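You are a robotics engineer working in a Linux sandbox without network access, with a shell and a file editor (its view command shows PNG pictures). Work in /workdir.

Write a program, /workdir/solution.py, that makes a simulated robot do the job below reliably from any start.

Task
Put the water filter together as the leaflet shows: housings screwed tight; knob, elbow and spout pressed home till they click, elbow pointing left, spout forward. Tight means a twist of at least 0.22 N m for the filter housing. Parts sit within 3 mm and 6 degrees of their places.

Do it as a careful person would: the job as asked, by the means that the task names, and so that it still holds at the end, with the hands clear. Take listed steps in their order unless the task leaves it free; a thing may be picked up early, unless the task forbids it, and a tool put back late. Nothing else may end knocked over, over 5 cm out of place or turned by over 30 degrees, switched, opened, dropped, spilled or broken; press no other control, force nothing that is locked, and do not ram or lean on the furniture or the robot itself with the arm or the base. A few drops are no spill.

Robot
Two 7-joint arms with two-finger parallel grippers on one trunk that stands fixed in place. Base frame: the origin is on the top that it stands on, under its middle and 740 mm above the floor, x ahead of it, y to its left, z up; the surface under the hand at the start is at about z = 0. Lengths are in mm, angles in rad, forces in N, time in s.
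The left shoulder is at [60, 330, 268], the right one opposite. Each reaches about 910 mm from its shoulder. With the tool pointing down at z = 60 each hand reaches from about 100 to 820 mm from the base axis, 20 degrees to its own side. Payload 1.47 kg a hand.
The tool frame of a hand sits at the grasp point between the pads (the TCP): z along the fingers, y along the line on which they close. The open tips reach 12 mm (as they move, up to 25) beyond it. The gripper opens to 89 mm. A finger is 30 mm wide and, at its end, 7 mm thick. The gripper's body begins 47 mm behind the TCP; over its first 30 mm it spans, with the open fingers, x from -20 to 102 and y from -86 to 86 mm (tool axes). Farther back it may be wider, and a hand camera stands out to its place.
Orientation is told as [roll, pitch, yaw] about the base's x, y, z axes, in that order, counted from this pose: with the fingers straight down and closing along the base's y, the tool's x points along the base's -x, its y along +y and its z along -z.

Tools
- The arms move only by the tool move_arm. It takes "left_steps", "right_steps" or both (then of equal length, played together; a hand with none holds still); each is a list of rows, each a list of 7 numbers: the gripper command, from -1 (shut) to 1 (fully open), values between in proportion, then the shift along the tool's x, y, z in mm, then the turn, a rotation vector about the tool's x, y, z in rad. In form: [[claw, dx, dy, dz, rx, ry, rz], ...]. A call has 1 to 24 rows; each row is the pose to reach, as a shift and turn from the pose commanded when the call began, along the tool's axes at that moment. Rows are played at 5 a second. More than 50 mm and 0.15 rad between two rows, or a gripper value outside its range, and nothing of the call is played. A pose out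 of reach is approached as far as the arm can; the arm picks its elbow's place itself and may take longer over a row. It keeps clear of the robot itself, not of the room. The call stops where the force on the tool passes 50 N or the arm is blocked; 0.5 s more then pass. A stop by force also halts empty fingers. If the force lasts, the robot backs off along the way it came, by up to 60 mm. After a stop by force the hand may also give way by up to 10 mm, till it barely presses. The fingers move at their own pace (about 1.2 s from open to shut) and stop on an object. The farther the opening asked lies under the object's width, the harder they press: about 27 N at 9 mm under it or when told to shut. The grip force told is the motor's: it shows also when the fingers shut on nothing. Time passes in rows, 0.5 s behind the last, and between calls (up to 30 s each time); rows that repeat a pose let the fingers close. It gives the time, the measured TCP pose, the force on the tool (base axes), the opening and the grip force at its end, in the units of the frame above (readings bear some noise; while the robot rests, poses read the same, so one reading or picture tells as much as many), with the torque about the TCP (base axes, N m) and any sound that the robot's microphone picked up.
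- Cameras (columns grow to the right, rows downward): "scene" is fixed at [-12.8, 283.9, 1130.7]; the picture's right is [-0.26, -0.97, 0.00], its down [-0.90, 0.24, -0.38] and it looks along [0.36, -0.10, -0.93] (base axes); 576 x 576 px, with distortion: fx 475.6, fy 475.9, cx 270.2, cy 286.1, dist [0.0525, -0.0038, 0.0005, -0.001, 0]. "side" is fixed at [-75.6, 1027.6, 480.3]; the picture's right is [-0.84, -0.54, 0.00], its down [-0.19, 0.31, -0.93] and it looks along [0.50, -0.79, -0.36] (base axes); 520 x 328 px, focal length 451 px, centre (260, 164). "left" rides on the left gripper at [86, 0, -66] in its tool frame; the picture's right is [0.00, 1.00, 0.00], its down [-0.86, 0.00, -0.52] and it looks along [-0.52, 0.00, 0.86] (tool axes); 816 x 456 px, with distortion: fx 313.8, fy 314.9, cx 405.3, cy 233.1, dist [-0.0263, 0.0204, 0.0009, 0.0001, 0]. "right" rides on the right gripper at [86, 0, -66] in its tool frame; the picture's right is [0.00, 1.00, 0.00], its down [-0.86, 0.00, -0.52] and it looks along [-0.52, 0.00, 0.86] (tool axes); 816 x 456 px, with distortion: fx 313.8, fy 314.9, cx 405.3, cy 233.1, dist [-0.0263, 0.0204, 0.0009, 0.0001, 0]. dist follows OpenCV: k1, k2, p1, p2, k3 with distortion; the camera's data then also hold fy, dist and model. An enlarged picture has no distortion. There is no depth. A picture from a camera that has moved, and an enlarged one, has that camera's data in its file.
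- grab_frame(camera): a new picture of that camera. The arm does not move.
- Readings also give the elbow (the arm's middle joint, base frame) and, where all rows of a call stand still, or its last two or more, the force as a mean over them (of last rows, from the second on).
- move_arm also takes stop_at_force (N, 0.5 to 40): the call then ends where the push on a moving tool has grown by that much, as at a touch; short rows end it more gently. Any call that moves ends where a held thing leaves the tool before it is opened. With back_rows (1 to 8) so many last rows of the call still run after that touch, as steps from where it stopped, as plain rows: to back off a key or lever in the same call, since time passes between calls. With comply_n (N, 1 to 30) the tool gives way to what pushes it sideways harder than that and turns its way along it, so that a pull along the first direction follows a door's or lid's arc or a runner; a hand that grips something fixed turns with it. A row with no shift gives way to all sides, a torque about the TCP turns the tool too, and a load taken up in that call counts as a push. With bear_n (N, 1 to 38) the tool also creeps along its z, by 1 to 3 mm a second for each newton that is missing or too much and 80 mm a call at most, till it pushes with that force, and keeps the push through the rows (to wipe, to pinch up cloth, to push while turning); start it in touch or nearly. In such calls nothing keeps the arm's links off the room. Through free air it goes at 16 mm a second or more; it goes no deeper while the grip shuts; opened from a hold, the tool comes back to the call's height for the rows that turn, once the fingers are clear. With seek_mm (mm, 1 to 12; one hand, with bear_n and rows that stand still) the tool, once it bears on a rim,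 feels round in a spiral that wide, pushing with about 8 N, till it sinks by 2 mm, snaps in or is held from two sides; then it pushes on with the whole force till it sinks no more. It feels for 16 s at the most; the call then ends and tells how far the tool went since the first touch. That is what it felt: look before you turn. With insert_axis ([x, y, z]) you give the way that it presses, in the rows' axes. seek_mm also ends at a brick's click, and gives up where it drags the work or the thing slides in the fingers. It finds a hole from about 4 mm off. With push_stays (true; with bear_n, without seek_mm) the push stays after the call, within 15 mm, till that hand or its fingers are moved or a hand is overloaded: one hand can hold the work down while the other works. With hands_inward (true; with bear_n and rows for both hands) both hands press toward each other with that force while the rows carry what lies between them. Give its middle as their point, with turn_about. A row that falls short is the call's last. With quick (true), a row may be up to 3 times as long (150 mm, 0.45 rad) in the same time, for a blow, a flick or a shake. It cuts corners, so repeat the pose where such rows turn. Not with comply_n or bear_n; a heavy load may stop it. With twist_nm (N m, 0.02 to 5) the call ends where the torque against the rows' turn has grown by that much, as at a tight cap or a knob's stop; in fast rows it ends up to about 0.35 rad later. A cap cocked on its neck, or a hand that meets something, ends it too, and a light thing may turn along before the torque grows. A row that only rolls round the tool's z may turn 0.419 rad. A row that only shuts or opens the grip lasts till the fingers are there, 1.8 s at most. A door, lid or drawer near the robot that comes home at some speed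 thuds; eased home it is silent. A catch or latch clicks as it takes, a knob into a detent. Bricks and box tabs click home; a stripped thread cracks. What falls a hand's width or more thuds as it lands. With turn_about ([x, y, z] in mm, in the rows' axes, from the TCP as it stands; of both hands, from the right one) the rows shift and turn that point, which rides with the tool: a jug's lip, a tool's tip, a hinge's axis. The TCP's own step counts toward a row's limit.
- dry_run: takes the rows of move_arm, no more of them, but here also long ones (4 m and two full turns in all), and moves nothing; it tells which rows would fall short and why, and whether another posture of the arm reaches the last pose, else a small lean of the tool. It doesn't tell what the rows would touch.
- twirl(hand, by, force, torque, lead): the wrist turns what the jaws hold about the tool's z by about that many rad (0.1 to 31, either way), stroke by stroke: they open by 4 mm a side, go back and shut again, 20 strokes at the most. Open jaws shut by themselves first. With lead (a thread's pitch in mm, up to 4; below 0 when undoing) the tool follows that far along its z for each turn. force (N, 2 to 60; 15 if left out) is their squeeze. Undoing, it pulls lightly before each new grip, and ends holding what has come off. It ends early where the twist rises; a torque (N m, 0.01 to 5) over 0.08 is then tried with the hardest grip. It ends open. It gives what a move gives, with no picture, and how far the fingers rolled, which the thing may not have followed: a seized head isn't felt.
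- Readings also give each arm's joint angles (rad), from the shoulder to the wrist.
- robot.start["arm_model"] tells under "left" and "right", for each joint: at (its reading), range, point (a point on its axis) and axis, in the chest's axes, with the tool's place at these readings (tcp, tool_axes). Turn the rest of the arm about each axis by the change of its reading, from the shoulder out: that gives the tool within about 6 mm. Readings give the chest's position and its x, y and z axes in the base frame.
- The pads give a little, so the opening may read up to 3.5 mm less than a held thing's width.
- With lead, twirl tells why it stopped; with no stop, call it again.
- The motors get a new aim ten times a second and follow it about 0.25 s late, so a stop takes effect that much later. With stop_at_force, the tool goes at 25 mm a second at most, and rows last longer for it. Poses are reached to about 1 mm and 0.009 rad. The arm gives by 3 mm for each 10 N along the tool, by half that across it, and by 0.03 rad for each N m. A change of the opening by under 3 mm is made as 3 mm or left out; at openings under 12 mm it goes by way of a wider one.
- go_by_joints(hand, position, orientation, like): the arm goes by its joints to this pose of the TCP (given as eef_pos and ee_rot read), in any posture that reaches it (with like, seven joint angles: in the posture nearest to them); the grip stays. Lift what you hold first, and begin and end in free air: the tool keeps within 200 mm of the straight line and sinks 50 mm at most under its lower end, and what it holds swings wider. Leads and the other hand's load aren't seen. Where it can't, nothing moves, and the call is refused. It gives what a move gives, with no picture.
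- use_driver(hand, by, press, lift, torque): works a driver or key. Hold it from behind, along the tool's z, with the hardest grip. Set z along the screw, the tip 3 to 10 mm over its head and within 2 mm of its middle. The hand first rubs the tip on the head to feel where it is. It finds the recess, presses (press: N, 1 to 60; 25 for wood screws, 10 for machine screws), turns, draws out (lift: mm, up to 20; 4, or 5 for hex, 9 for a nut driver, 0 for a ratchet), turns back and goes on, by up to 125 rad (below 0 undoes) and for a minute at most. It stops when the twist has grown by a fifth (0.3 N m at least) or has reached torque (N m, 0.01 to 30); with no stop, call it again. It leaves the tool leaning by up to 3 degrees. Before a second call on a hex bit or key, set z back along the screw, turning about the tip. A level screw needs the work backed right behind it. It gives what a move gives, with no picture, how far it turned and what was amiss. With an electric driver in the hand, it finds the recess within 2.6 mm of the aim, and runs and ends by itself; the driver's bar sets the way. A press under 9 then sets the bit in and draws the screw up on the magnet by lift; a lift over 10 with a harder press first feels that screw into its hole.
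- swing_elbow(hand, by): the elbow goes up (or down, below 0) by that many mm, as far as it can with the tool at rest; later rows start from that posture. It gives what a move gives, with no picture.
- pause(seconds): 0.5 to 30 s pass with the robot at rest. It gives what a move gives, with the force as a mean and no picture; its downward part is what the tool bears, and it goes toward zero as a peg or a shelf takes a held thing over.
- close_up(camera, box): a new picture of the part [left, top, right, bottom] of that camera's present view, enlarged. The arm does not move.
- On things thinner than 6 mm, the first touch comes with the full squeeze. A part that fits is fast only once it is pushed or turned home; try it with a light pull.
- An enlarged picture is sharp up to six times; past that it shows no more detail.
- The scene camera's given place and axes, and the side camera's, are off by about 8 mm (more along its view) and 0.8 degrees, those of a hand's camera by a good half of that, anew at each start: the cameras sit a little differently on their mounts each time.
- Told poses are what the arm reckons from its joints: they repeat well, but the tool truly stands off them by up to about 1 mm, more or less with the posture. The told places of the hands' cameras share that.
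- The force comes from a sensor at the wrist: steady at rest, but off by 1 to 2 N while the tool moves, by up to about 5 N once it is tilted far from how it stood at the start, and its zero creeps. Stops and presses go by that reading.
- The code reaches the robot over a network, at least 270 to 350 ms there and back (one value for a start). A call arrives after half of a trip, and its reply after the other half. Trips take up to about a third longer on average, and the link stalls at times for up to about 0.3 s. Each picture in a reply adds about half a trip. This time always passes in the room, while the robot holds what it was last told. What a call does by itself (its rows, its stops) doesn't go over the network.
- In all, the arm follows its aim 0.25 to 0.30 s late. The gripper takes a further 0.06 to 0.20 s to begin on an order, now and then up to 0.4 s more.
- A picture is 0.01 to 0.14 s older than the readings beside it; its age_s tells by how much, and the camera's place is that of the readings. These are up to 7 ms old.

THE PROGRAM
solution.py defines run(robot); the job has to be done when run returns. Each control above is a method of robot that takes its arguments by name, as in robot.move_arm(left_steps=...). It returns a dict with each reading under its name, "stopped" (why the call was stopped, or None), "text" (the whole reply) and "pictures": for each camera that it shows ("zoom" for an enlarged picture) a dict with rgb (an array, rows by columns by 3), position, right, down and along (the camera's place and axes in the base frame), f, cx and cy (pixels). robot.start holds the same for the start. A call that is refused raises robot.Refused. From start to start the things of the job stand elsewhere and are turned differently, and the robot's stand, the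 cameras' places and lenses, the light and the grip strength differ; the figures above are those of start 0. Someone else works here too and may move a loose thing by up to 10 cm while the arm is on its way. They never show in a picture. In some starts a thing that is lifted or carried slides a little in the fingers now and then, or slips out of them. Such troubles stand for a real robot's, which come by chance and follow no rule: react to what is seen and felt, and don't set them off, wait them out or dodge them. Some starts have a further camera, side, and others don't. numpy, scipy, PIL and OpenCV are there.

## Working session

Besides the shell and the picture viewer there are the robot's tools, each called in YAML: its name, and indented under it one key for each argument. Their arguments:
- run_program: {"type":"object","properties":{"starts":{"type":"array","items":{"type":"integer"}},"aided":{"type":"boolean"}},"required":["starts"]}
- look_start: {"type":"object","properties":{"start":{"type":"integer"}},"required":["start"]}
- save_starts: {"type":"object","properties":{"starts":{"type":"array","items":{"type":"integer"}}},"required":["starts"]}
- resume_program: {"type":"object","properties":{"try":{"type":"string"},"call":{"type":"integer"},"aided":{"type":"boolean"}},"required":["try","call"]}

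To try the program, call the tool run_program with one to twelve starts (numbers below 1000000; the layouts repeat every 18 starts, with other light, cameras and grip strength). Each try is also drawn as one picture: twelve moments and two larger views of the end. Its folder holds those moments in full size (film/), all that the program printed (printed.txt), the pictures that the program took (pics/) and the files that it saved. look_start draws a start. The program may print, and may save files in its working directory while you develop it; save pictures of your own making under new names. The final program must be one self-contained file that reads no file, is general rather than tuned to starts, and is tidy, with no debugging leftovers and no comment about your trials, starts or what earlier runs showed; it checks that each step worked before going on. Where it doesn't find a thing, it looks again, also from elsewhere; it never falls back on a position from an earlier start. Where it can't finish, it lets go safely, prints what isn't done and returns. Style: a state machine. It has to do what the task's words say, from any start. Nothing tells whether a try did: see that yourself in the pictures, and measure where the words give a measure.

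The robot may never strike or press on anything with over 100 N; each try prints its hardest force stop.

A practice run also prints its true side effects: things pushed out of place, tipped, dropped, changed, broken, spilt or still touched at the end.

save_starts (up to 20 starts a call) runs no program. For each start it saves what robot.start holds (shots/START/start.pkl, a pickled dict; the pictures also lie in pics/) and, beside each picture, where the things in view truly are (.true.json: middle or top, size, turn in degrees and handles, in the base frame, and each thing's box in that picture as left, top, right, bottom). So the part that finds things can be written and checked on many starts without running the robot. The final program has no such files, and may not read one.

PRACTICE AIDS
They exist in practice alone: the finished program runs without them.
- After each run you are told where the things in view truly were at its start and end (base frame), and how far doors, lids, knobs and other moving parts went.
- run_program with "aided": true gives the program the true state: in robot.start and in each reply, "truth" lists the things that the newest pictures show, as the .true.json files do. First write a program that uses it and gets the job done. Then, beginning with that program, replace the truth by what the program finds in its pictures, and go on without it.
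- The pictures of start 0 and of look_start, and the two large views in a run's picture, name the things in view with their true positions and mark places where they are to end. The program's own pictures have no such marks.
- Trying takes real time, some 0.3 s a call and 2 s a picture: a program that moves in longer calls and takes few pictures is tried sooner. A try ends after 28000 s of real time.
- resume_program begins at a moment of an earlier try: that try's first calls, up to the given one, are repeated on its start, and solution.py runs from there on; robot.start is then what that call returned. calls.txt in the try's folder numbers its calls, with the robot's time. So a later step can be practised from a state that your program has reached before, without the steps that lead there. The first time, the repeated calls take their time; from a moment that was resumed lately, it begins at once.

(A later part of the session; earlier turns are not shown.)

```bash
cd /workdir/dev; cat p3_view.py p4_solids.py
```

```text
# --------------------------------------------------------------------------------------
# Pictures, and fitting a shape's pose to them
# --------------------------------------------------------------------------------------

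# Colour: (how much of it a pixel has, the step in that measure that makes a clear edge)
COLOURS = {
    "blue": (lambda r, g, b: (b - r) / (r + g + b), 0.10),
    "red": (lambda r, g, b: (r - g) / (r + g + b), 0.12),
    "yellow": (lambda r, g, b: (np.minimum(r, g) - b) / (r + g + b), 0.09),
    "green": (lambda r, g, b: (g - np.maximum(r, b)) / (r + g + b), 0.06),
    "dark": (lambda r, g, b: -np.log(r + g + b), 0.25),
    "plain": (lambda r, g, b: -(np.abs(g - r) + np.abs(g - b)) / (r + g + b), 0.05),
    "any": (lambda r, g, b: np.log(np.dstack([r, g, b])), 0.10),
}


class View:
    """One picture with its camera's pose and the solids that cover parts of it."""

    STEPS = 400     # in a clear edge

    def __init__(self, picture, pose, covers=()):
        self.rgb = picture["rgb"]
        self.place(pose)
        self.focal = np.array([picture["f"], picture.get("fy", picture["f"])])
        self.centre = np.array([picture["cx"], picture["cy"]])
        self.lens = np.array(picture.get("dist", np.zeros(5)), float)
        self.size = np.array(self.rgb.shape[1::-1])
        self.covers = list(covers)
        self._channels = {}

    def place(self, pose):
        self.pose, self.eye = pose, pose[:3, 3]

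    def behind(self, solids):
        """The same view, with what these solids hide left out."""
        view = copy.copy(self)
        view.covers = [*self.covers, Solids(solids)]
        return view

    def channel(self, colour):
        """How much of the colour each pixel has, in small whole steps."""
        if colour not in self._channels:
            measure, clear_edge = COLOURS[colour]
            smooth = cv2.GaussianBlur(self.rgb.astype(np.float32), (0, 0), 0.9) + 10
            self._channels[colour] = (measure(*cv2.split(smooth)) * (self.STEPS / clear_edge)).astype(np.int16)
        return self._channels[colour]

    def project(self, points):
        local = (points - self.eye) @ self.pose[:3, :3]
        depth = np.maximum(local[..., 2], 1e-3)
        x, y = np.clip(local[..., 0] / depth, -3, 3), np.clip(local[..., 1] / depth, -3, 3)
        k1, k2, p1, p2, _ = self.lens
        r2 = x * x + y * y
        gain = 1 + r2 * (k1 + r2 * k2)
        bent = np.stack([x * gain + 2 * p1 * x * y + p2 * (r2 + 2 * x * x),
                         y * gain + 2 * p2 * x * y + p1 * (r2 + 2 * y * y)], -1)
        return bent * self.focal + self.centre

    def shows(self, points, border=3):
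        pixels = self.project(points)
        shown = np.all((pixels > border) & (pixels < self.size - 1 - border), -1)
        shown &= (points - self.eye) @ self.pose[:3, 2] > 20
        for cover in self.covers:
            shown[shown] = ~cover.hides(self.eye, points[shown])
        return shown

    def sample(self, colour, pixels):
        """How much of the colour there is at the pixels, in units of a clear edge."""
        pixels = pixels.astype(np.float32)
        return cv2.remap(self.channel(colour), pixels[..., 0], pixels[..., 1], cv2.INTER_LINEAR,
                         borderMode=cv2.BORDER_REPLICATE) / np.float32(self.STEPS)

    def contrast(self, colour, inside, outside):
        step = self.sample(colour, inside) - self.sample(colour, outside)
        return np.abs(step).max(-1) if colour == "any" else step


class Edges:
    """The edge points of one colour that a view should show of a shape at a pose."""

    def __init__(self, view, colour, points, tangent, outward, pivot, axes):
        self.view, self.colour = view, colour
        self.pixels = view.project(points)
        along = unit(view.project(points + 0.1 * tangent) - self.pixels)
        normal = np.c_[along[:, 1], -along[:, 0]]
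        across = unit(np.cross(tangent, view.eye - points))
        across *= np.sign(np.sum(across * outward, 1, keepdims=True))
        scale = np.sum(normal * (view.project(points + 0.1 * across) - self.pixels), 1) / 0.1
        self.along, self.normal = along, normal * np.sign(scale)[:, None]
        self.scale = np.abs(scale) + 1e-6
        moves = [np.broadcast_to(axis, points.shape) for axis in axes.T]
        moves += [np.cross(axis, points - pivot) for axis in axes.T]
        self.flow = np.stack([view.project(points + 1e-3 * move) - self.pixels
                              for move in moves], -1) / 1e-3

    def votes(self, steps, slack):
        """For each trial step of the pose, how many points lie on their edge within slack mm."""
        pixels = self.pixels + np.einsum("pij,sj->spi", self.flow, steps)
        gap = self.normal * np.maximum(slack * self.scale, 1.3)[:, None]
        return np.clip(self.view.contrast(self.colour, pixels - gap, pixels + gap), 0, 1).sum(1)

    def nearest(self, reach):
        """Each point's way in pixels to the best edge within reach mm, and that edge's contrast."""
        span = np.maximum(reach * self.scale, 2.0)[:, None]
        grid = np.linspace(-1, 1, 25)
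        pixels = self.pixels[:, None] + self.normal[:, None] * (span * grid)[..., None]
        gap = (self.normal * np.maximum(span / 10, 1.2))[:, None]
        contrast = sum(self.view.contrast(self.colour, pixels + aside - gap, pixels + aside + gap)
                       for aside in self.along[:, None] * np.array([-1.5, 0, 1.5])[:, None, None, None]) / 3
        before, here, after = contrast[:, :-2], contrast[:, 1:-1], contrast[:, 2:]
        merit = np.sqrt(np.clip(here, 0, 4)) * (1 - 0.6 * grid[1:-1] ** 2)
        merit[(here < before) | (here < after)] = 0
        rows, best = np.arange(len(here)), merit.argmax(1)
        before, here, after = before[rows, best], here[rows, best], after[rows, best]
        between = np.clip((after - before) / (2 * (2 * here - before - after) + 1e-9), -0.5, 0.5)
        offset = (grid[best + 1] + between * (grid[1] - grid[0])) * span[:, 0]
        return offset, np.where(merit[rows, best] > 0, here, 0)


def edges_of(shape, pose, views, axes):
    found = []
    for view in views:
        eye, by_colour = apply(inverse(pose), view.eye), {}
        for colour, feature in shape:
            by_colour.setdefault(colour, []).append(feature(eye))
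        for colour, pieces in by_colour.items():
            points, tangent, outward = (np.concatenate(column) @ pose[:3, :3].T
                                        for column in zip(*pieces))
            points += pose[:3, 3]
            shown = view.shows(points) & (np.abs(np.sum(tangent * unit(view.eye - points), 1)) < 0.975)
            if shown.any():
                found.append(Edges(view, colour, points[shown], tangent[shown], outward[shown],
                                   pose[:3, 3], axes))
    return found


@dataclass
class Fit:
    pose: np.ndarray
    support: float = 0.0        # the share of the expected edge points that were found
    count: int = 0              # how many were found
    expected: int = 0

    @property
    def merit(self):
        """The support, discounted where little of the shape was in view."""
        return self.support * self.count / (self.count + 15)


def likeness(shape, pose, views, slack):
    """A quick measure, from 0 to 1, of how well the views show a shape within slack mm of a pose."""
    edges = edges_of(shape, pose, views, np.eye(3))
    return sum(e.votes(np.zeros((1, 6)), slack)[0] for e in edges) / (15 + sum(len(e.pixels) for e in edges))


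TRIAL_STEPS = np.r_[np.zeros((1, 6)), 2 * qmc.Sobol(6, seed=1).random(1024) - 1]


def fit(shape, start, spread, views, axes=np.eye(3), grain=0.3):
    """Fit a pose that may lie off start by spread (three shifts, three turns, along axes).

    grain is how closely, in mm, the views can be expected to agree with the shape.
    """
    spread, total = np.maximum(spread, 1e-5), np.zeros(6)

    def pose():
        axes_now = Rotation.from_rotvec(axes @ total[3:]).as_matrix() @ start[:3, :3]
        return frame(start[:3, 3] + axes @ total[:3], axes_now)

    span = spread.astype(float)
    for _ in range(4):
        edges = edges_of(shape, pose(), views, axes)
        if not edges:
            return Fit(start)
        sweep = np.concatenate([np.abs(np.einsum("pi,pij->pj", e.normal, e.flow)) / e.scale[:, None]
                                for e in edges]).mean(0) * span
        slack = max(0.25 * np.linalg.norm(sweep), grain)
        steps = TRIAL_STEPS * span
        votes = sum(e.votes(steps, slack) for e in edges)
        total += steps[np.argmax(votes * (1 - 0.03 * np.sum(((total + steps) / spread) ** 2, 1)))]
        span *= 0.45
        if slack <= 1.5 * grain:
            break

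    for reach in np.maximum(np.array([2.5, 1.6, 1.0, 0.0, 0.0]) * slack, 3 * grain):
        edges = edges_of(shape, pose(), views, axes)
        if not edges:
            return Fit(start)
        offset, contrast = (np.concatenate(column) for column in zip(*(e.nearest(reach) for e in edges)))
        slope = np.concatenate([np.einsum("pi,pij->pj", e.normal, e.flow) for e in edges])
        noise = np.maximum(np.concatenate([e.scale for e in edges]) * reach / 3, 0.7)
        step = np.zeros(6)
        for _ in range(4):
            miss = (offset - slope @ step) / noise
            weight = np.clip(2 * contrast - 0.5, 0, 1) / (noise * (1 + miss ** 2)) ** 2
            stiffness = slope.T @ (weight[:, None] * slope) / 4 + np.diag(4 / spread ** 2)
            step = np.linalg.solve(stiffness, slope.T @ (weight * offset) / 4 - 4 * total / spread ** 2)
        total += step
    found = (np.abs(miss) < 1.5) & (contrast > 0.5)
    return Fit(pose(), found.mean(), int(found.sum()), len(found))


def standing_out(shape, found, views, grain):
    """How much more of a fitted shape the views show than of its like a little beside it.

    That is next to nothing where a speckled surface or a long edge only mimics the shape.
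    """
    def support(pose):
        hits = []
        for edges in edges_of(shape, pose, views, np.eye(3)):
            offset, contrast = edges.nearest(3 * grain)
            hits += [*(np.abs(offset) < 1.5 * np.maximum(edges.scale * grain, 0.7)) & (contrast > 0.5)]
        return sum(hits) / (len(hits) + 1)

    return found.support - max(support(frame(9 * turn(Z, angle)[:3, 0]) @ found.pose) for angle in all_round(12))


class Plan:
    """The table as seen from above, pieced together from several views."""

    CELL = 3.0

    def __init__(self, views, low, high):
        self.views, self.layers, self.sights = views, {}, {}
        ticks = [np.arange(start, end, 3 * self.CELL) for start, end in zip(low, high)]
        self.coarse = np.stack(np.meshgrid(*ticks, indexing="ij"), -1)
        self.grid = self.refined(self.coarse)

    @staticmethod
    def refined(values):
        return cv2.resize(values.astype(np.float32), None, fx=3, fy=3)

    def sight(self, view, height):
        """The coarse cells' pixels in a view, and the weight that the view has for them."""
        if (view, height) not in self.sights:
            points = np.dstack([self.coarse, np.full(self.coarse.shape[:2], height)])
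            weight = view.shows(points.reshape(-1, 3)).reshape(points.shape[:2]) * unit(view.eye - points)[..., 2] ** 4
            self.sights[view, height] = view.project(points), weight
        return self.sights[view, height]

    def layer(self, colour, height):
        """How much of the colour there is at this height, in units of a clear edge; nan where unseen."""
        if (colour, height) not in self.layers:
            total = weights = 0
            for view in self.views:
                pixels, weight = map(self.refined, self.sight(view, height))
                total += np.atleast_3d(view.sample(colour, pixels))[..., 0] * weight
                weights += weight
            self.layers[colour, height] = total / np.where(weights > 0.01, weights, np.nan)
        return self.layers[colour, height]

    def extent(self, colour):
        """The corners of the box round the wide stretches that have this colour."""
        amount = self.layer(colour, 0)
        mask = cv2.medianBlur((amount > 0.6 * np.nanpercentile(amount, 90)).astype(np.uint8), 5)
        rows, columns = (np.flatnonzero(mask.sum(axis) * self.CELL > 100) for axis in (1, 0))
        return self.grid[rows[0], columns[0]], self.grid[rows[-1], columns[-1]]

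    def matches(self, shape, rest, yaws):
        """Poses, each the rest turned by a yaw and shifted, where the shape's outline shows; the best first."""
        outline = []
        for colour, feature in shape:
            outline += [((colour, 10 * round(point[2] / 10)), point[:2], unit(way[:2]))
                        for point, tangent, way in zip(*placed(rest, feature)(5000 * Z + 1))
                        if np.hypot(*way[:2]) > 0.5 and abs(tangent[2]) < 0.9]
        outline = outline[::1 + len(outline) // 110]
        margin = int(max(np.hypot(*point) for _, point, _ in outline) / self.CELL) + 3
        layers = {key: np.pad(self.layer(*key), margin, mode="edge") for key in {key for key, _, _ in outline}}
        rows, columns = self.grid.shape[:2]
        best, best_yaw = np.zeros((2, rows, columns), np.float32)
        for yaw in yaws:
            score = np.zeros_like(best)
            for key, point, (x, y) in outline:
                cross = (point + 3.5 * np.array([(-x, -y), (x, y), (-y, x), (y, -x)])) @ turn(Z, yaw)[:2, :2].T
                inside, outside, before, after = (layers[key][i:i + rows, j:j + columns]
                                                  for i, j in margin + np.rint(cross / self.CELL).astype(int))
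                step = np.abs(inside - outside) if key[0] == "any" else inside - outside
                score += np.minimum(np.fmax(step - np.abs(before - after), 0), 1)
            best_yaw[score > best] = yaw
            best = np.maximum(best, score)
        peaks = np.argwhere((best == cv2.dilate(best, np.ones((9, 9)))) & (best > 0))
        for i, j in peaks[np.argsort(-best[tuple(peaks.T)])]:
            yield frame((*self.grid[i, j], 0)) @ turn(Z, best_yaw[i, j]) @ rest

# --------------------------------------------------------------------------------------
# Solids: boxes and cylinders that take up room and hide what lies behind them
# --------------------------------------------------------------------------------------


@dataclass
class Solid:
    pose: np.ndarray
    half: np.ndarray
    is_round: bool = False
    is_floor: bool = False      # a well-known surface that the fingers may come close to


def block(low, high, **manner):
    return Solid(frame(np.add(low, high) / 2), np.abs(np.subtract(high, low)) / 2, **manner)


def rod(radius, start, end):
    along = np.subtract(end, start)
    axes = Rotation.align_vectors([along], [Z])[0].as_matrix()
    half = np.array([radius, radius, np.linalg.norm(along) / 2])
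    return Solid(frame(np.add(start, end) / 2, axes), half, is_round=True)


def post(radius, low, high, x=0.0, y=0.0):
    return block((x - radius, y - radius, low), (x + radius, y + radius, high), is_round=True)


def moved(pose, solids):
    return [replace(solid, pose=pose @ solid.pose) for solid in solids]


def off_axis(solids, pose):
    """The solids that don't stand right under or over a pose."""
    return [solid for solid in solids if np.linalg.norm((solid.pose - pose)[:2, 3]) > 3]


def skin(solids, step=12.0):
    """Points all over the solids' surfaces."""
    found = []
    for solid in solids:
        ticks = [np.linspace(-1, 1, int(np.ceil(2 * half / step)) + 1) for half in solid.half]
        grid = np.stack(np.meshgrid(*ticks), -1).reshape(-1, 3)
        grid = grid[np.abs(grid).max(1) == 1]
        if solid.is_round:
            grid[:, :2] = unit(grid[:, :2]) * np.abs(grid[:, :2]).max(1, keepdims=True)
        found.append(apply(solid.pose, grid * solid.half))
    return np.concatenate(found)


class Solids:
    FLOOR_GAIN = 8.0            # a gap to a floor counts this many times

    def __init__(self, solids):
        self.back = np.array([inverse(solid.pose) for solid in solids])
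        self.middle = np.array([solid.pose[:3, 3] for solid in solids])
        self.half = np.array([solid.half for solid in solids])[:, None]
        self.size = np.linalg.norm(self.half[:, 0], axis=1)
        self.is_round = np.array([solid.is_round for solid in solids])[:, None]
        self.gain = np.array([self.FLOOR_GAIN if solid.is_floor else 1.0 for solid in solids])[:, None]

    def _local(self, points, which=slice(None)):
        back = self.back[which]
        return np.atleast_2d(points) @ back[:, :3, :3].transpose(0, 2, 1) + back[:, None, :3, 3]

    def _gaps(self, points, which=slice(None)):
        local = np.abs(self._local(points, which))
        radial = np.hypot(local[..., :1], local[..., 1:2])
        across = np.where(self.is_round[which, None], radial * (1, 0), local[..., :2])
        out = np.concatenate([across, local[..., 2:]], -1) - self.half[which]
        return np.linalg.norm(np.maximum(out, 0), axis=-1) + np.minimum(out.max(-1), 0)

    def gap(self, points, radii=0.0, enough=40.0):
        """The least distance from balls round the points to any solid, up to enough."""
        middle = points.mean(0)
        size = np.max(np.linalg.norm(points - middle, axis=1) + radii)
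        near = self._gaps(middle)[:, 0] < size + enough
        return float(np.min((self._gaps(points, near) - radii) * self.gain[near], initial=enough))

    def hides(self, eye, points):
        """Which of the points have a solid between them and the eye."""
        rays = points + 2.5 * unit(eye - points) - eye
        to_middle = self.middle - eye
        reach = np.sqrt(np.maximum(np.sum(to_middle ** 2, 1) - self.size ** 2, 0))
        ray_index, index = np.nonzero((unit(rays) @ to_middle.T > reach) | (reach == 0))
        start, half = self._local(eye)[index, 0].T, self.half[index, 0].T
        ray = np.einsum("nij,nj->in", self.back[index, :3, :3], rays[ray_index]) + 1e-9
        one, other = (-half - start) / ray, (half - start) / ray
        enter, leave = np.minimum(one, other).max(0), np.maximum(one, other).min(0)
        a, b = ray[0] ** 2 + ray[1] ** 2, ray[0] * start[0] + ray[1] * start[1]
        root = np.sqrt(np.maximum(b * b - a * (start[0] ** 2 + start[1] ** 2 - half[0] ** 2), 0))
        enter = np.where(self.is_round[index, 0], np.maximum(enter, (-b - root) / a), enter)
        leave = np.where(self.is_round[index, 0], np.minimum(leave, (-b + root) / a), leave)
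        return np.bincount(ray_index[np.maximum(enter, 0) < np.minimum(leave, 1)], minlength=len(points)) > 0


def self_hidden(shape, solids):
    """The shape without the edges that its own solids hide."""
    cover = Solids([replace(solid, half=solid.half - 0.7) for solid in solids])

    def merged(features, eye):
        columns = [np.concatenate(column) for column in zip(*(feature(eye) for feature in features))]
        seen = ~cover.hides(eye, columns[0])
        return [column[seen] for column in columns]

    return [(colour, functools.partial(merged, [feature for its, feature in shape if its == colour]))
            for colour in dict(shape)]
```

```bash
cd /workdir/dev; cat p1_geom.py p2_outline.py; cat ed.py ck.sh lg.sh k.sh; cat t36.py
```

```text
import collections
import contextlib
import copy
import enum
import functools
import itertools
import re
from dataclasses import dataclass, field, replace

import cv2
import numpy as np
from scipy.spatial.transform import Rotation
from scipy.stats import qmc

# --------------------------------------------------------------------------------------
# Frames: 4 x 4 matrices, lengths in mm
# --------------------------------------------------------------------------------------

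X, Y, Z = np.eye(3)


def frame(origin=(0, 0, 0), axes=np.eye(3)):
    pose = np.eye(4)
    pose[:3, :3], pose[:3, 3] = axes, origin
    return pose


def turn(axis, angle):
    return frame(axes=Rotation.from_rotvec(np.asarray(axis, float) * angle).as_matrix())


def inverse(pose):
    return frame(-pose[:3, :3].T @ pose[:3, 3], pose[:3, :3].T)


def apply(pose, points):
    return np.asarray(points, float) @ pose[:3, :3].T + pose[:3, 3]


def raised(pose, height):
    return frame(Z * height) @ pose


def backed(tool, way):
    return tool @ frame(-way * Z)


def levelled(pose):
    return frame(pose[:3, 3] * (1, 1, 0)) @ turn(Z, np.arctan2(pose[1, 0], pose[0, 0]))


def all_round(count):
    return np.arange(count) * 2 * np.pi / count


def unit(vectors):
    return vectors / (np.linalg.norm(vectors, axis=-1, keepdims=True) + 1e-12)


def rotvec(pose):
    return Rotation.from_matrix(pose[:3, :3]).as_rotvec()


def distance(one, other):
    return float(np.linalg.norm(one[:3, 3] - other[:3, 3]))


def box_corners(low, high):
    return np.array(list(itertools.product(*zip(low, high))), float)


# --------------------------------------------------------------------------------------
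# Outlines. A feature maps the eye's place to edge points, their tangents and the
# directions in which its colour ends; a shape is a list of (colour, feature).
# --------------------------------------------------------------------------------------


def round_about(radius):
    angles = np.linspace(0, 2 * np.pi, int(np.clip(2 * radius, 20, 44)), endpoint=False)
    outward = np.c_[np.cos(angles), np.sin(angles), 0 * angles]
    return outward, np.cross(Z, outward)


def circle(centre, radius, facing=1):
    """A round edge on a face that looks up (facing 1) or down (facing -1)."""
    outward, tangent = round_about(radius)

    def feature(eye):
        count = len(outward) if (eye[2] - centre[2]) * facing > 0 else 0
        return centre + radius * outward[:count], tangent[:count], outward[:count]
    return feature


def rims(radius, low, high, side=1, faces=(-1, 1)):
    """The stretches of a cylinder's two rims that bound it (side 1) or its bore (side -1).

    faces names the ends that are bare: -1 the lower one, 1 the upper one.
    """
    outward, tangent = round_about(radius)

    def feature(eye):
        found = []
        for height, facing in ((low, -1), (high, 1)):
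            points = radius * outward + height * Z
            wall_seen = side * np.sum(outward * (eye - points), 1) > 0
            bounds = wall_seen != (facing in faces and (eye[2] - height) * facing > 0)
            found.append((points[bounds], tangent[bounds], side * outward[bounds] + facing * Z))
        return tuple(np.concatenate(column) for column in zip(*found))
    return feature


def ridges(profile):
    """The stretches of a convex turned body's ridges that bound it; the profile runs upward, as (radius, height)."""
    slopes = np.diff([(0, profile[0][1]), *profile, (0, profile[-1][1])], axis=0)
    outward, tangent = round_about(profile[0][0])
    normals = [rise * outward - spread * Z for spread, rise in unit(slopes)]

    def feature(eye):
        found = []
        for (radius, height), below, above in zip(profile, normals, normals[1:]):
            points = radius * outward + height * Z
            bounds = np.sum(below * (eye - points), 1) * np.sum(above * (eye - points), 1) < 0
            found.append((points[bounds], tangent[bounds], (below + above)[bounds]))
        return tuple(np.concatenate(column) for column in zip(*found))
    return feature


def tube(path, radius):
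    """Both flanks of a round rod along the path."""
    path = np.asarray(path, float)
    tangent = unit(np.gradient(path, axis=0))

    def feature(eye):
        sight = eye - path
        sight -= tangent * np.sum(sight * tangent, 1, keepdims=True)
        lean = np.minimum(radius / np.linalg.norm(sight, axis=1, keepdims=True), 1)
        across = np.cross(tangent, unit(sight)) * np.sqrt(1 - lean ** 2)
        outward = np.concatenate([lean * unit(sight) + across, lean * unit(sight) - across])
        return np.tile(path, (2, 1)) + radius * outward, np.tile(tangent, (2, 1)), outward
    return feature


def spaced(start, end, step=3.0):
    count = max(2, int(np.linalg.norm(np.subtract(end, start)) / step) + 1)
    return np.linspace(start, end, count)


def flanks(radius, low, high):
    return tube(spaced(low * Z, high * Z, max(2.0, (high - low) / 14)), radius)


def line(start, end, outward, step=3.0, seen_from=0):
    """A straight edge, if need be only as seen from outside (seen_from 1) or from inside (-1)."""
    points = spaced(start, end, step)
    tangent, outward = (np.tile(unit(np.array(v, float)), (len(points), 1))
                        for v in (points[1] - points[0], outward))

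    def feature(eye):
        count = 0 if seen_from * (eye - points[0]) @ outward[0] < 0 else len(points)
        return points[:count], tangent[:count], outward[:count]
    return feature


def oblong(centre, half_x, half_y, corner, **manner):
    """The four sides of a level rectangle, without its corners."""
    sides = []
    for outward, along, reach, length in ((X, Y, half_x, half_y), (Y, X, half_y, half_x)):
        for sign in (1, -1):
            middle, half = centre + sign * reach * outward, (length - corner) * along
            sides.append(line(middle - half, middle + half, sign * outward, **manner))
    return sides


def placed(pose, feature):
    back = inverse(pose)

    def moved(eye):
        points, tangent, outward = feature(apply(back, eye))
        return apply(pose, points), tangent @ pose[:3, :3].T, outward @ pose[:3, :3].T
    return moved


def drum(colour, radius, low, high, faces=(-1, 1)):
    return [(colour, rims(radius, low, high, faces=faces)), (colour, flanks(radius, low + 1, high - 1))]


def moved_shape(pose, shape):
    return [(colour, placed(pose, feature)) for colour, feature in shape]

def sub(f,a,b,n=1):
    s=open(f).read(); assert a in s,(f,a); open(f,'w').write(s.replace(a,b,n))
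def method(f,name,new,cls_indent='    '):
    import re
    s=open(f).read()
    m=re.search(r'^%sdef %s\(.*?(?=^\n*%s(def |@|# ----)|^\n*(def |class |@|# ----|[A-Z])|\Z)'%(cls_indent,name,cls_indent),s,re.S|re.M); assert m,(f,name)
    open(f,'w').write(s[:m.start()]+(new.strip('\n')+'\n' if new.strip() else '')+(s[m.end():] if new.strip() else s[m.end():].lstrip('\n')))
#!/bin/bash
# ck.sh run call_STATE [experiment.py] : build solution.py that resumes from a checkpoint
cd /workdir/dev; f=$(ls ../runs/$1/ck/$2*.pkl | head -1); echo $f
echo "CK=(${2%%_*},'$(base64 -w0 $f)')" > /tmp/ck_data.py; ./b.sh /tmp/ck_data.py $3
#!/bin/bash
# condensed log: lg.sh run [from-regex]
sed -n "/${2:-.}/,\$p" /workdir/runs/$1/log.txt | sed -E 's/ +/ /g; s/stopped in row ([0-9]+) \([a-z]+ hand\): the force on the tool changed.*muc/TOUCH\1/; s/move_arm //; s/\[ /[/g; s/stop_at_force/saf/' | cut -c1-170
#!/bin/bash
# run an offline test with all final pieces
export OMP_NUM_THREADS=1 OPENBLAS_NUM_THREADS=1; ulimit -v 2500000
cd /workdir/dev; t=$1; shift; cat $(LC_ALL=C ls p[0-9a-z]_*.py) util.py $t > /tmp/k_$$.py; timeout 500 python3 -u /tmp/k_$$.py "$@"; rm /tmp/k_$$.py
K={k.name:k for k in PARTS}
def num(s): return np.array(s.replace('[','').replace(']','').split(),float)
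R=[]
for f in sorted(glob.glob('/workdir/runs/02[479]_*/log.txt')):
    for l in open(f):
        m=re.match(r'\s+closely (\d+) (.*?) (True|False) (\[.*?\]) (\[.*?\]) -> (\[.*?\]) (\[.*?\]) ?(?:true .* d(\[.*\]))?',l)
        if not m: continue
        P=frame(num(m[6]),Rotation.from_euler('xyz',num(m[7]),degrees=True).as_matrix())
        R.append((f.split('/')[3],int(m[1]),m[2],m[3]=='True',P,np.linalg.norm(num(m[8])) if m[8] else -1))
pickle.dump(R,open('/tmp/closely.pkl','wb'))
def core(kind):
    return np.concatenate([apply(s.pose,np.outer(np.linspace(-.7,.7,2+int(s.half[2]/4))*s.half[2],Z)) for s in kind.solids])
crops={}
for run,n,name,ok,P,d in R:
    if name not in('knob','elbow','spout'): continue
    V=fitdata(run,n)['views']; pts=apply(P,core(K[name])); C=[]
    for v in V:
        s=v.shows(pts); px=v.project(pts[s]).round().astype(int); sm=cv2.GaussianBlur(v.rgb.astype(np.float32),(0,0),.9)+10; C+=[*sm[px[:,1],px[:,0]]]
    if not C: continue
    C=np.array(C); S=C.sum(1); blue=(C[:,2]-C[:,0])/S; pl=(abs(C[:,1]-C[:,0])+abs(C[:,1]-C[:,2]))/S; gr=(C[:,1]-np.maximum(C[:,0],C[:,2]))/S
    print(name,'%5.0f'%d,run[4:],n,ok,'blue',np.percentile(blue,[25,50,75]),'green',np.percentile(gr,[25,50,75]),'lum',np.percentile(S/3,[25,75]).round())
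    if 0<=d<15:
        v=V[0]; px=v.project(pts); c=px.mean(0).astype(int); r=int(max(np.ptp(px,axis=0).max()*.7+30,60)); im=cv2.copyMakeBorder(v.rgb[:,:,::-1].copy(),300,300,300,300,0)
        crops.setdefault(name,[]).append(im[c[1]+300-r:c[1]+300+r,c[0]+300-r:c[0]+300+r])
sheet([c for k in crops for c in crops[k][::max(1,len(crops[k])//8)][:8] if c.size],8,160)
```

```bash
cd /workdir/dev; grep -h "measure_hold" ../runs/029_*/log.txt | awk '{print $4,$5}' | sed 's/[mn]//g' | sort -k2 -n | head -40 | tr '\n' ';'; echo; cat util.py; cat t17.py; cat t26.py
```

```text
0.00 0;0.00 0;0.00 0;0.00 0;0.00 0;0.00 0;0.00 0;0.00 0;0.00 0;0.00 0;0.00 0;0.00 0;0.00 1;0.01 3;0.01 4;0.01 4;0.04 8;0.05 8;0.16 14;0.11 15;0.20 16;0.13 17;0.14 18;0.20 19;0.20 19;0.15 20;0.23 20;0.28 21;0.19 22;0.20 24;0.22 24;0.21 25;0.21 25;0.23 26;0.25 27;0.40 27;0.45 27;0.42 28;0.42 28;0.25 29;
import pickle,glob,json,sys,os,time
np.set_printoptions(precision=2,suppress=True,linewidth=170)
CA_=Rotation.from_matrix(np.array([[0,1,0],[-.8562,0,-.5167],[-.5167,0,.8562]]).T).as_matrix()
def mount_(m): return frame([86.5,0,-66.8],CA_)@frame(m[:3],Rotation.from_rotvec(m[3:]).as_matrix())
MR=np.array([-0.71,-0.6,-6.1,-5.8e-3,-.85e-3,2.44e-3]); ML=np.array([-4.4,3.7,3.0,4.6e-3,-6e-3,-.7e-3])
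def oldview(f,m):
    d=pickle.load(open(f,'rb')); v=View(d['pic'],frame(*d['pose'])@mount_(m)); v.d=d; return v
def overlay(v,items,scale=1):
    im=np.ascontiguousarray(cv2.resize(v.rgb,None,fx=scale,fy=scale)[:,:,::-1])
    for shape,pose in items:
        for e in edges_of(shape,pose,[v],np.eye(3)):
            off,con=e.nearest(1.)
            for p,o,c,s in zip(e.pixels,off,con,e.scale):
                cv2.circle(im,tuple(int(x) for x in ((p+.5)*scale-.5)*16),16,(0,255,0) if c>.5 and abs(o)<max(1.1,.5*s) else (0,0,255),-1,cv2.LINE_AA,4)
    return im
def sheet(ims,cols,w,out='/workdir/pics/a.png'):
    ims=[cv2.resize(i,(w,int(i.shape[0]*w/i.shape[1])),interpolation=cv2.INTER_AREA) for i in ims]
    H=max(i.shape[0] for i in ims); ims=[cv2.copyMakeBorder(i,0,H-i.shape[0],0,0,0) for i in ims]
    while len(ims)%cols: ims.append(ims[0]*0)
    cv2.imwrite(out,np.vstack([np.hstack(ims[i:i+cols]) for i in range(0,len(ims),cols)]))
RUNS={int(f.split('start')[1].split('/')[0]):f for f in sorted(glob.glob('/workdir/runs/01[56]_start*/survey.pkl'))}
def truth(s):
    th={}
    for f in sorted(glob.glob(f'/workdir/shots/{s%18}/pics/*.true.json')):
        for t in json.load(open(f))['things']:
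            if 'size' in t: th[(t['name'],tuple(t['centre']))]=t
    return list(th.values())
def mview(d,pose):
    v=View(dict(d),pose); v.d=d; return v
def residuals(shape,pose,views,reach=1.,names=None):
    for i,(c,f) in enumerate(shape):
        E=edges_of([(c,f)],pose,views,np.eye(3))
        if not E: print(i,c,'none'); continue
        o,k=(np.concatenate(x) for x in zip(*[(lambda r:(r[0]/e.scale,r[1]))(e.nearest(reach)) for e in E]))
        g=k>.5
        print(i,c,len(o),'found %.2f'%g.mean(),'off %.2f +- %.2f'%(np.median(o[g]),1.48*np.median(abs(o[g]-np.median(o[g])))) if g.any() else '')
def survey(s):
    M=pickle.load(open('/workdir/dev/mounts.pkl','rb')); V=[]
    for d in pickle.load(open(RUNS[s],'rb')):
        if d['zoom']: continue
        v=mview(d,d['pose']@M[s,d['hand']]); v.covers=[Solids(moved(d['pose'],finger_solids(d['opening'])))]; V.append(v)
    return V
def view9(f,h='right'):
    M=pickle.load(open('/workdir/dev/mounts.pkl','rb')); d=pickle.load(open(f,'rb')); v=View(d['pic'],frame(*d['pose'])@M[9,h]); v.d=d; v.tool=frame(*d['pose'])
    v.covers=[Solids(moved(v.tool,finger_solids(d.get('opening') or 89)))]; return v
def pp(r): return '%s rot %s sup %.2f n %d'%(r.pose[:3,3],np.degrees(Rotation.from_matrix(r.pose[:3,:3]).as_euler('xyz')),r.support,r.count)
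def tune(make,par,jobs,steps=(1.,.5,.25),sig=.2):
    def score(p,refit=True):
        sh=make(*p); s=0
        for j in jobs:
            r=fit(sh,j[1],j[2],[j[0]],grain=.35)
            E=edges_of(sh,r.pose,[j[0]],np.eye(3)); o,k=(np.concatenate(x) for x in zip(*[(lambda r:(r[0]/e.scale,r[1]))(e.nearest(1.)) for e in E]))
            s+=np.mean(np.clip(k,0,1)*np.exp(-(o/sig)**2))
        return s/len(jobs)
    par=list(par); best=score(par)
    for st in steps:
        for i in range(len(par)):
            for sg in (1,-1):
                while True:
                    q=list(par); q[i]+=sg*st; s=score(q)
                    if s>best+1e-3: best,par=s,q
                    else: break
    print(par,best); return par
class Fake: Refused=KeyError
def ck(run,name):
    import io,zlib
    src=open('/workdir/dev/dbg.py').read(); exec(src[src.index('def _names'):src.index('import types')],globals())
    u=_U(io.BytesIO(zlib.decompress(open(glob.glob(f'/workdir/runs/{run}/ck/{name}*')[0],'rb').read()))); u.robot=Fake()
    return u.load()[0]
def views_of(f):
    V=[]
    for d in pickle.load(open(f,'rb')) if isinstance(f,str) else f:
        if 'jpg' in d: d['rgb']=cv2.imdecode(d['jpg'],1)
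        v=View(d,d['pose'])
        for c in d['covers']: s=Solids.__new__(Solids); s.__dict__.update(c); v.covers.append(s)
        V.append(v)
    return V
def fitdata(run,n):
    d=pickle.load(open(f'/workdir/runs/{run}/ck/f{n:03d}.pk','rb')); d['views']=views_of(d['views']); return d
from scipy.optimize import least_squares
def fits(run):
    st=None;out=[]
    for l in open(f'/workdir/runs/{run}/log.txt'):
        if l.startswith('['): w=l.split(); st=(w[3],w[4],w[5] if len(w)>5 else '',int(w[0][1:]))
        m=re.match(r'\s+fit (\d+) (\w+) m(\S+)',l)
        if m: out.append((int(m[1]),m[2],float(m[3]),*st))
    return out
def tune2(make,par,jobs,steps=(1.,.5,.25),sig=.35,names=None):
    def one(sh,j):
        E=edges_of(sh,j[1],j[0],np.eye(3))
        if not E: return 0
        o,k=(np.concatenate(x) for x in zip(*[(lambda r:(r[0]/e.scale,r[1]))(e.nearest(1.)) for e in E]))
        return np.mean(np.clip(k,0,1)*np.exp(-(o/sig)**2))
    def refit(sh):
        for j in jobs: j[1]=fit(sh,j[3],j[2],j[0],grain=.35).pose
    def score(p): sh=make(*p); return np.mean([one(sh,j) for j in jobs])
    par=list(par); jobs=[[*j,j[1]] for j in jobs]
    for st in steps:
        refit(make(*par)); best=score(par); print(np.round(par,2),'%.3f'%best)
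        for i in range(len(par)):
            for sg in (1,-1):
                while True:
                    q=list(par); q[i]+=sg*st; s=score(q)
                    if s>best+5e-4: best,par=s,q
                    else: break
    refit(make(*par)); print(np.round(par,2),'%.3f'%score(par)); sh=make(*par)
    R=[fit(sh,j[1],(4,4,5,.03,.03,.0),j[0]) for j in jobs]
    print(' merit',[round(r.merit,2) for r in R]); print(' dz',[round(r.pose[2,3]-j[3][2,3],1) for r,j in zip(R,jobs)])
    return par
def jobs_for(word,z_of,runs=('023_start0','023_start5'),states=('APPROACH','VERIFY')):
    J=[]
    for run in runs:
        F=fits(run)
        for i,f in enumerate(F):
            if f[5]==word and f[3] in states and f[1]=='find_again' and f[2]>.25 and (i+1==len(F) or F[i+1][6]!=f[6]):
                d=fitdata(run,f[0]); P=d['pose'].copy(); z=z_of(P)
                if z is None: continue
                if P[2,2]>.9: P=raised(levelled(P),z)
                else:
                    mid=apply(P,(0,0,52)); P=frame((*mid[:2],z))@turn(Z,np.arctan2(P[1,2],P[0,2]))@turn(Y,np.pi/2)@frame((0,0,-52))
                J.append([d['views'],P,(8,8,.6,.004,.004,.03*(P[2,2]<.9))])
    return J
import resource
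def newroom():
    return Room([post(70,0,330,60,y) for y in (330,-330)]+[post(60,z-60,z+60,x,y) for x,y,z in ((-13,284,1130),)])
for s in map(int,sys.argv[1:]):
    V=survey(s) if s in RUNS else None
    if not V: continue
    R=newroom(); t=time.process_time(); R.survey(V,[g.kind for g in STEPS],STEPS[0])
    T=truth(s); out=[]
    for th in R.things:
        c=[(np.linalg.norm(th.middle-q['centre'])) for q in T if q['name'].endswith(th.kind.name)]
        out.append('%s%s:%s'%(th.kind.name[:4],'' if th.is_sure else '?','%.0f'%min(c) if c else '-'))
    print(s,len(V),'t%.0f'%(time.process_time()-t),'rss',resource.getrusage(0).ru_maxrss//1000,' '.join(out))
for run in sys.argv[1:]:
    f=sorted(glob.glob(f'/workdir/runs/{run}/ck/*_CHOOSE.pkl'),key=lambda f:int(os.path.basename(f).split('_')[0]))[0]
    J=ck(run,os.path.basename(f)); J.park=lambda a:None; t0=time.time(); print('==',run,end=' ')
    for t in J.room.all(HOUSING):
        if t.pose[2,2]<-.9: t.pose=t.pose@frame(105*Z)@turn(Y,np.pi)
    while J.steps:
        try: J.on_choose()
        except Setback as e: print('\n   !!',e,[t.middle.round() for t in J.room.all(J.step.kind)]); J.next_step(); continue
        m,_=J.rate_pick(J.arm,J.grip,J.part,J.room.solids(without=[J.part])); d='%s %s c%.0f %.0f/'%(J.part.kind.name[:4],J.arm.name[0],J.grip.cost,m+J.grip.cost)
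        for ch in J.destinations(J.part,J.arm):
            r=J.best_destination(J.arm,J.grip,J.part,ch)
            if r[0]>-np.inf: break
        print(d+'%.0f'%(r[0]+J.grip.cost),end='; ')
        if r[3] is not J.step:
            J.part.pose=r[2].pose@r[1]; print('REST',J.part.pose[:3,3].round(),J.part.pose[2,2].round(),end='; '); J.setbacks+=1
            if J.setbacks<3: continue
        elif J.part.kind is HOUSING and not J.grip.is_straight: J.part.pose=raised(J.seat,7); continue
        J.room.things.remove(J.part); J.next_step()
    print('%.0fs'%(time.time()-t0))
```

```bash
cd /workdir/dev; ./lg.sh 029_start190 "ALIGN.*elbow" | head -70
```

```text
[640 t1156 cpu88] ALIGN right elbow
 fit 94 find_again m0.48 n40 moved [1.2 3.8 -0.3] [-0. -0. 0.] -> [248. -621.2 20.4] [-0. -0. -93.8]
 fit 95 measure_hold m0.50 n45 moved [-1.4 -1.1 0. ] [1.8 -2.2 0. ] -> [245.7 -625.9 109.6] [0.1 2.9 -138.7]
 #645 {'saf': 6} at [249.5 -619.1 83.7] op 18.1 F[-0.1 0.2 0. ] T[-0.01, -0.03, 0.01] tip [0.2 -0.6 12.4]
 fit 96 find_again m0.60 n43 moved [-0.4 -0.2 -0.1] [-0. -0. 0.] -> [247.7 -621.3 20.4] [-0. -0. -93.8]
 fit 97 measure_hold m0.49 n44 moved [-0.2 -0.1 -0.1] [0.1 -0.3 0. ] -> [247.3 -621.1 66.9] [0.3 0.2 -138.8]
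 #650 {'saf': 6} at [250.5 -620.1 75.1] op 18.1 F[0.1 0.5 -0.2] T[-0.06, -0.01, 0.01] tip [-0.1 0.6 3.8]
[650 t1167 cpu88] SLIDE right elbow
 #651 {'saf': 5} at [250.8 -620. 70.9] op 18.1 F[0. 0.2 0.2] T[0.01, -0.02, 0.01] tip [-0.4 0.7 -0.4]
 #652 {'saf': 5} at [249.9 -619.7 59.4] op 18.1 F[-0.1 0.3 -0.1] T[-0.02, 0.0, 0.02] tip [0.1 -0.1 -11.9]
 #653 {'saf': 4} at [250. -619.9 56.3] op 18.1 F[0. -0.2 -0.8] T[-0.01, -0.07, 0.01] TOUCH5 tip [0.2 0.2 -15. ]
[653 t1172 cpu88] RELEASE right elbow
[656 t1177 cpu88] CHOOSE right elbow
 chose right elbow [247.7 -621.3 20.4] [-0. -0. -138.8] grip cost 6 rise 31.0
[656 t1177 cpu89] APPROACH right elbow
 fit 98 find_again m0.58 n51 moved [0.1 0.2 -0.4] [0. 0.2 0.7] -> [241.2 -626.9 28. ] [-0.1 -0.1 -138.1]
 true [241. -627. 28.] y41.0 t0 d[0.2 0.1 -0. ]
 fit 99 find_again m0.59 n51 moved [0.2 0.5 -0.8] [0.1 0.2 -0.1] -> [241.3 -626.5 27.2] [-0.4 -0.3 -138.2]
 true [241. -627. 28.] y41.0 t0 d[0.3 0.5 -0.8]
[664 t1189 cpu89] GRIP right elbow
 #666 {'saf': 6} at [235.6 -643.3 56.4] op 31.6 F[-0.1 0.4 -0.2] T[-0.01, -0.01, 0.01] 
[669 t1198 cpu89] CARRY right elbow
 to base [212.2 -350.6 48. ] [0.2 0. -141.9]
[671 t1201 cpu90] ALIGN right elbow
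 fit 100 find_again m0.64 n115 moved [-1.4 -0.4 0.4] [-0. 0.2 -0.1] -> [335.2 -271.3 0.4] [0.1 0.2 38. ]
 fit 101 measure_hold m0.45 n30 moved [0. 0.5 -0.3] [0.2 0.1 1.3] -> [197.9 -361.1 136.5] [-0. -0. -140.7]
 #676 {'saf': 6} at [196.4 -372.9 112.9] op 16.0 F[-0.4 0.5 -0.4] T[-0.02, -0.05, 0.0] tip [-0.5 0. 12.7]
 fit 102 find_again m0.60 n35 moved [0.9 0.1 0.8] [-0.1 0.1 0.1] -> [336.1 -271.2 0.8] [-0. 0.1 38.2]
 fit 103 measure_hold m0.42 n28 moved [0.1 0.2 -0.2] [0.1 -0.1 0.7] -> [197. -361.5 95.2] [-0.2 0.1 -140.9]
 fit 104 measure_hold m0.42 n28 moved [0.1 0.2 -0.2] [0. -0.1 0.8] -> [197. -361.4 95.2] [-0.2 0.1 -140.9]
 fit 105 measure_hold m0.20 n16 moved [4. -0.6 6.4] [-0.3 0.4 -0.4] -> [201. -362.3 87.9] [-0.3 -0.6 -142. ]
 #681 {'saf': 6} at [195.7 -373.8 103.8] op 16.0 F[-0.2 0.4 -0.4] T[-0.02, -0.04, 0.0] tip [0.2 0.4 4.2]
[681 t1212 cpu90] PRESS right elbow
 #682 {'saf': 5} at [195.8 -373.9 100.6] op 16.0 F[0. 0.5 -0.3] T[-0.01, -0.02, 0.01] tip [0.2 0.3 1. ]
 #683 {'saf': 5} at [196. -374.3 98.7] op 16.0 F[-0.5 0.4 0.2] T[-0.01, -0.06, 0.0] TOUCH4 tip [0.3 0.8 -0.9]
 fit 106 measure_hold m0.40 n27 moved [0. 0. 0.] [0.1 -0.1 0.4] -> [196.9 -362.8 81.1] [-0.2 0.3 -141.6]
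 fit 107 measure_hold m0.49 n31 moved [-0.2 -0.3 0.4] [-0.1 0.4 0.8] -> [196.7 -363.2 81.5] [-0.3 -0.3 -141.2]
 fit 108 measure_hold m0.16 n14 moved [3.3 -0.2 5.2] [2.6 -3.8 -1.1] -> [200.3 -363.1 72.2] [0.1 4.7 -143.1]
 #686 {'bear_n': 9, 'seek_mm': 4} at [190.2 -375.9 89.7] op 16.0 F[2.3 5.8 5.6] T[0.3, -0.28, 0.08] tip [5.1 -3.7 -9.1]
 #688 {'saf': 7} at [190. -375.7 90.1] op 16.0 F[-0.6 1.4 2.3] T[0.01, -0.07, 0.05] tip [5.6 -4. -9. ]
 fit 109 measure_hold m0.28 n21 moved [-1. -1.8 -0.4] [-0.3 0.5 -1.5] -> [189.4 -365.8 72.2] [-0.5 0.6 -139.1]
 #692 {'saf': 17} at [188.5 -374. 84.2] op 16.0 F[-0.1 1.5 1.6] T[0.03, -0.04, 0.06] TOUCH9 tip [7.2 -4.4 -15.3]
 #693 {'saf': 24} at [188.3 -374.3 84. ] op 16.0 F[-0.1 2.6 2.4] T[0.07, -0.05, 0.09] TOUCH8 tip [7.3 -4.3 -15.3]
 #699 {'saf': 32} at [218.6 -361.2 101.9] op 0.0 F[-0.7 2.4 4.2] T[0.05, -0.04, -0.03] stopped in row 17 (right hand): the force on the tool changed by as mu ['snap']
[701 t1258 cpu90] RELEASE right elbow
[704 t1263 cpu90] VERIFY right elbow
 fit 110 find_again m0.62 n158 moved [0.5 0.4 0.4] [0. 0.3 -0.1] -> [335.7 -270.9 0.4] [0.2 0.2 37.9]
 fit 111 find_again m0.54 n54 moved [-0. 0.8 -0.6] [0.2 -0.2 -6.4] -> [204.5 -354.8 56.4] [-0.2 0.1 -148.5]
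 true [205. -355. 56.] y30.0 t0 d[-0.5 0.2 0.4]
verify: the elbow is not home
[708 t1266 cpu91] RECOVER right elbow
[709 t1268 cpu91] SURVEY right elbow
 survey 2 3 views
 found base [335.5 -270.4 1.9] [0.2 0.2 38.2] True T [337. -271. 31.] y38.0 t0 d[-1.2 0.5 41.6]
 found spout [351.1 -628.7 20. ] [0.4 1.9 -96.9] True T [345. -659. 88.] y-4.0 t2 d[1.9 0.2 -1.2]
[721 t1294 cpu92] MAKE_ROOM right elbow
[721 t1294 cpu92] INSPECT right elbow
[721 t1294 cpu92] CHOOSE right elbow
 chose right elbow [212. -350.2 48.4] [-0.2 0.1 -148.5] grip cost 6 rise 31.0
[721 t1294 cpu93] APPROACH right elbow
 fit 112 find_again m0.54 n45 moved [0.3 -0.2 -0.2] [0. 0.1 -0.6] -> [204.9 -355. 56.1] [-0.3 0.1 -149.1]
 true [205. -355. 56.] y30.0 t0 d[-0.1 0. 0.1]
 fit 113 find_again m0.64 n51 moved [-0. 0.1 -0.6] [0. 0.1 -0.3] -> [204.8 -354.9 55.6] [-0.4 0. -149.4]
 true [205. -355. 56.] y30.0 t0 d[-0.2 0.1 -0.4]
[729 t1306 cpu93] GRIP right elbow
 #731 {'saf': 6} at [197.3 -374.4 81.8] op 30.8 F[-0.3 0.5 -0.4] T[0.02, -0.04, -0.01] 
[732 t1312 cpu93] PRESS right elbow
 fit 114 measure_hold m0.48 n29 moved [0.1 0.3 0.1] [-0. 0. 0.9] -> [197.1 -359.8 67.7] [-0.6 0.2 -148.5]
 #736 {'saf': 17} at [199.2 -374. 81.7] op 16.8 F[-2.8 1.6 2.5] T[0.02, 0.13, -0.17] TOUCH6 tip [-1. -1.8 -16.9]
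[737 t1318 cpu93] RELEASE right elbow
```

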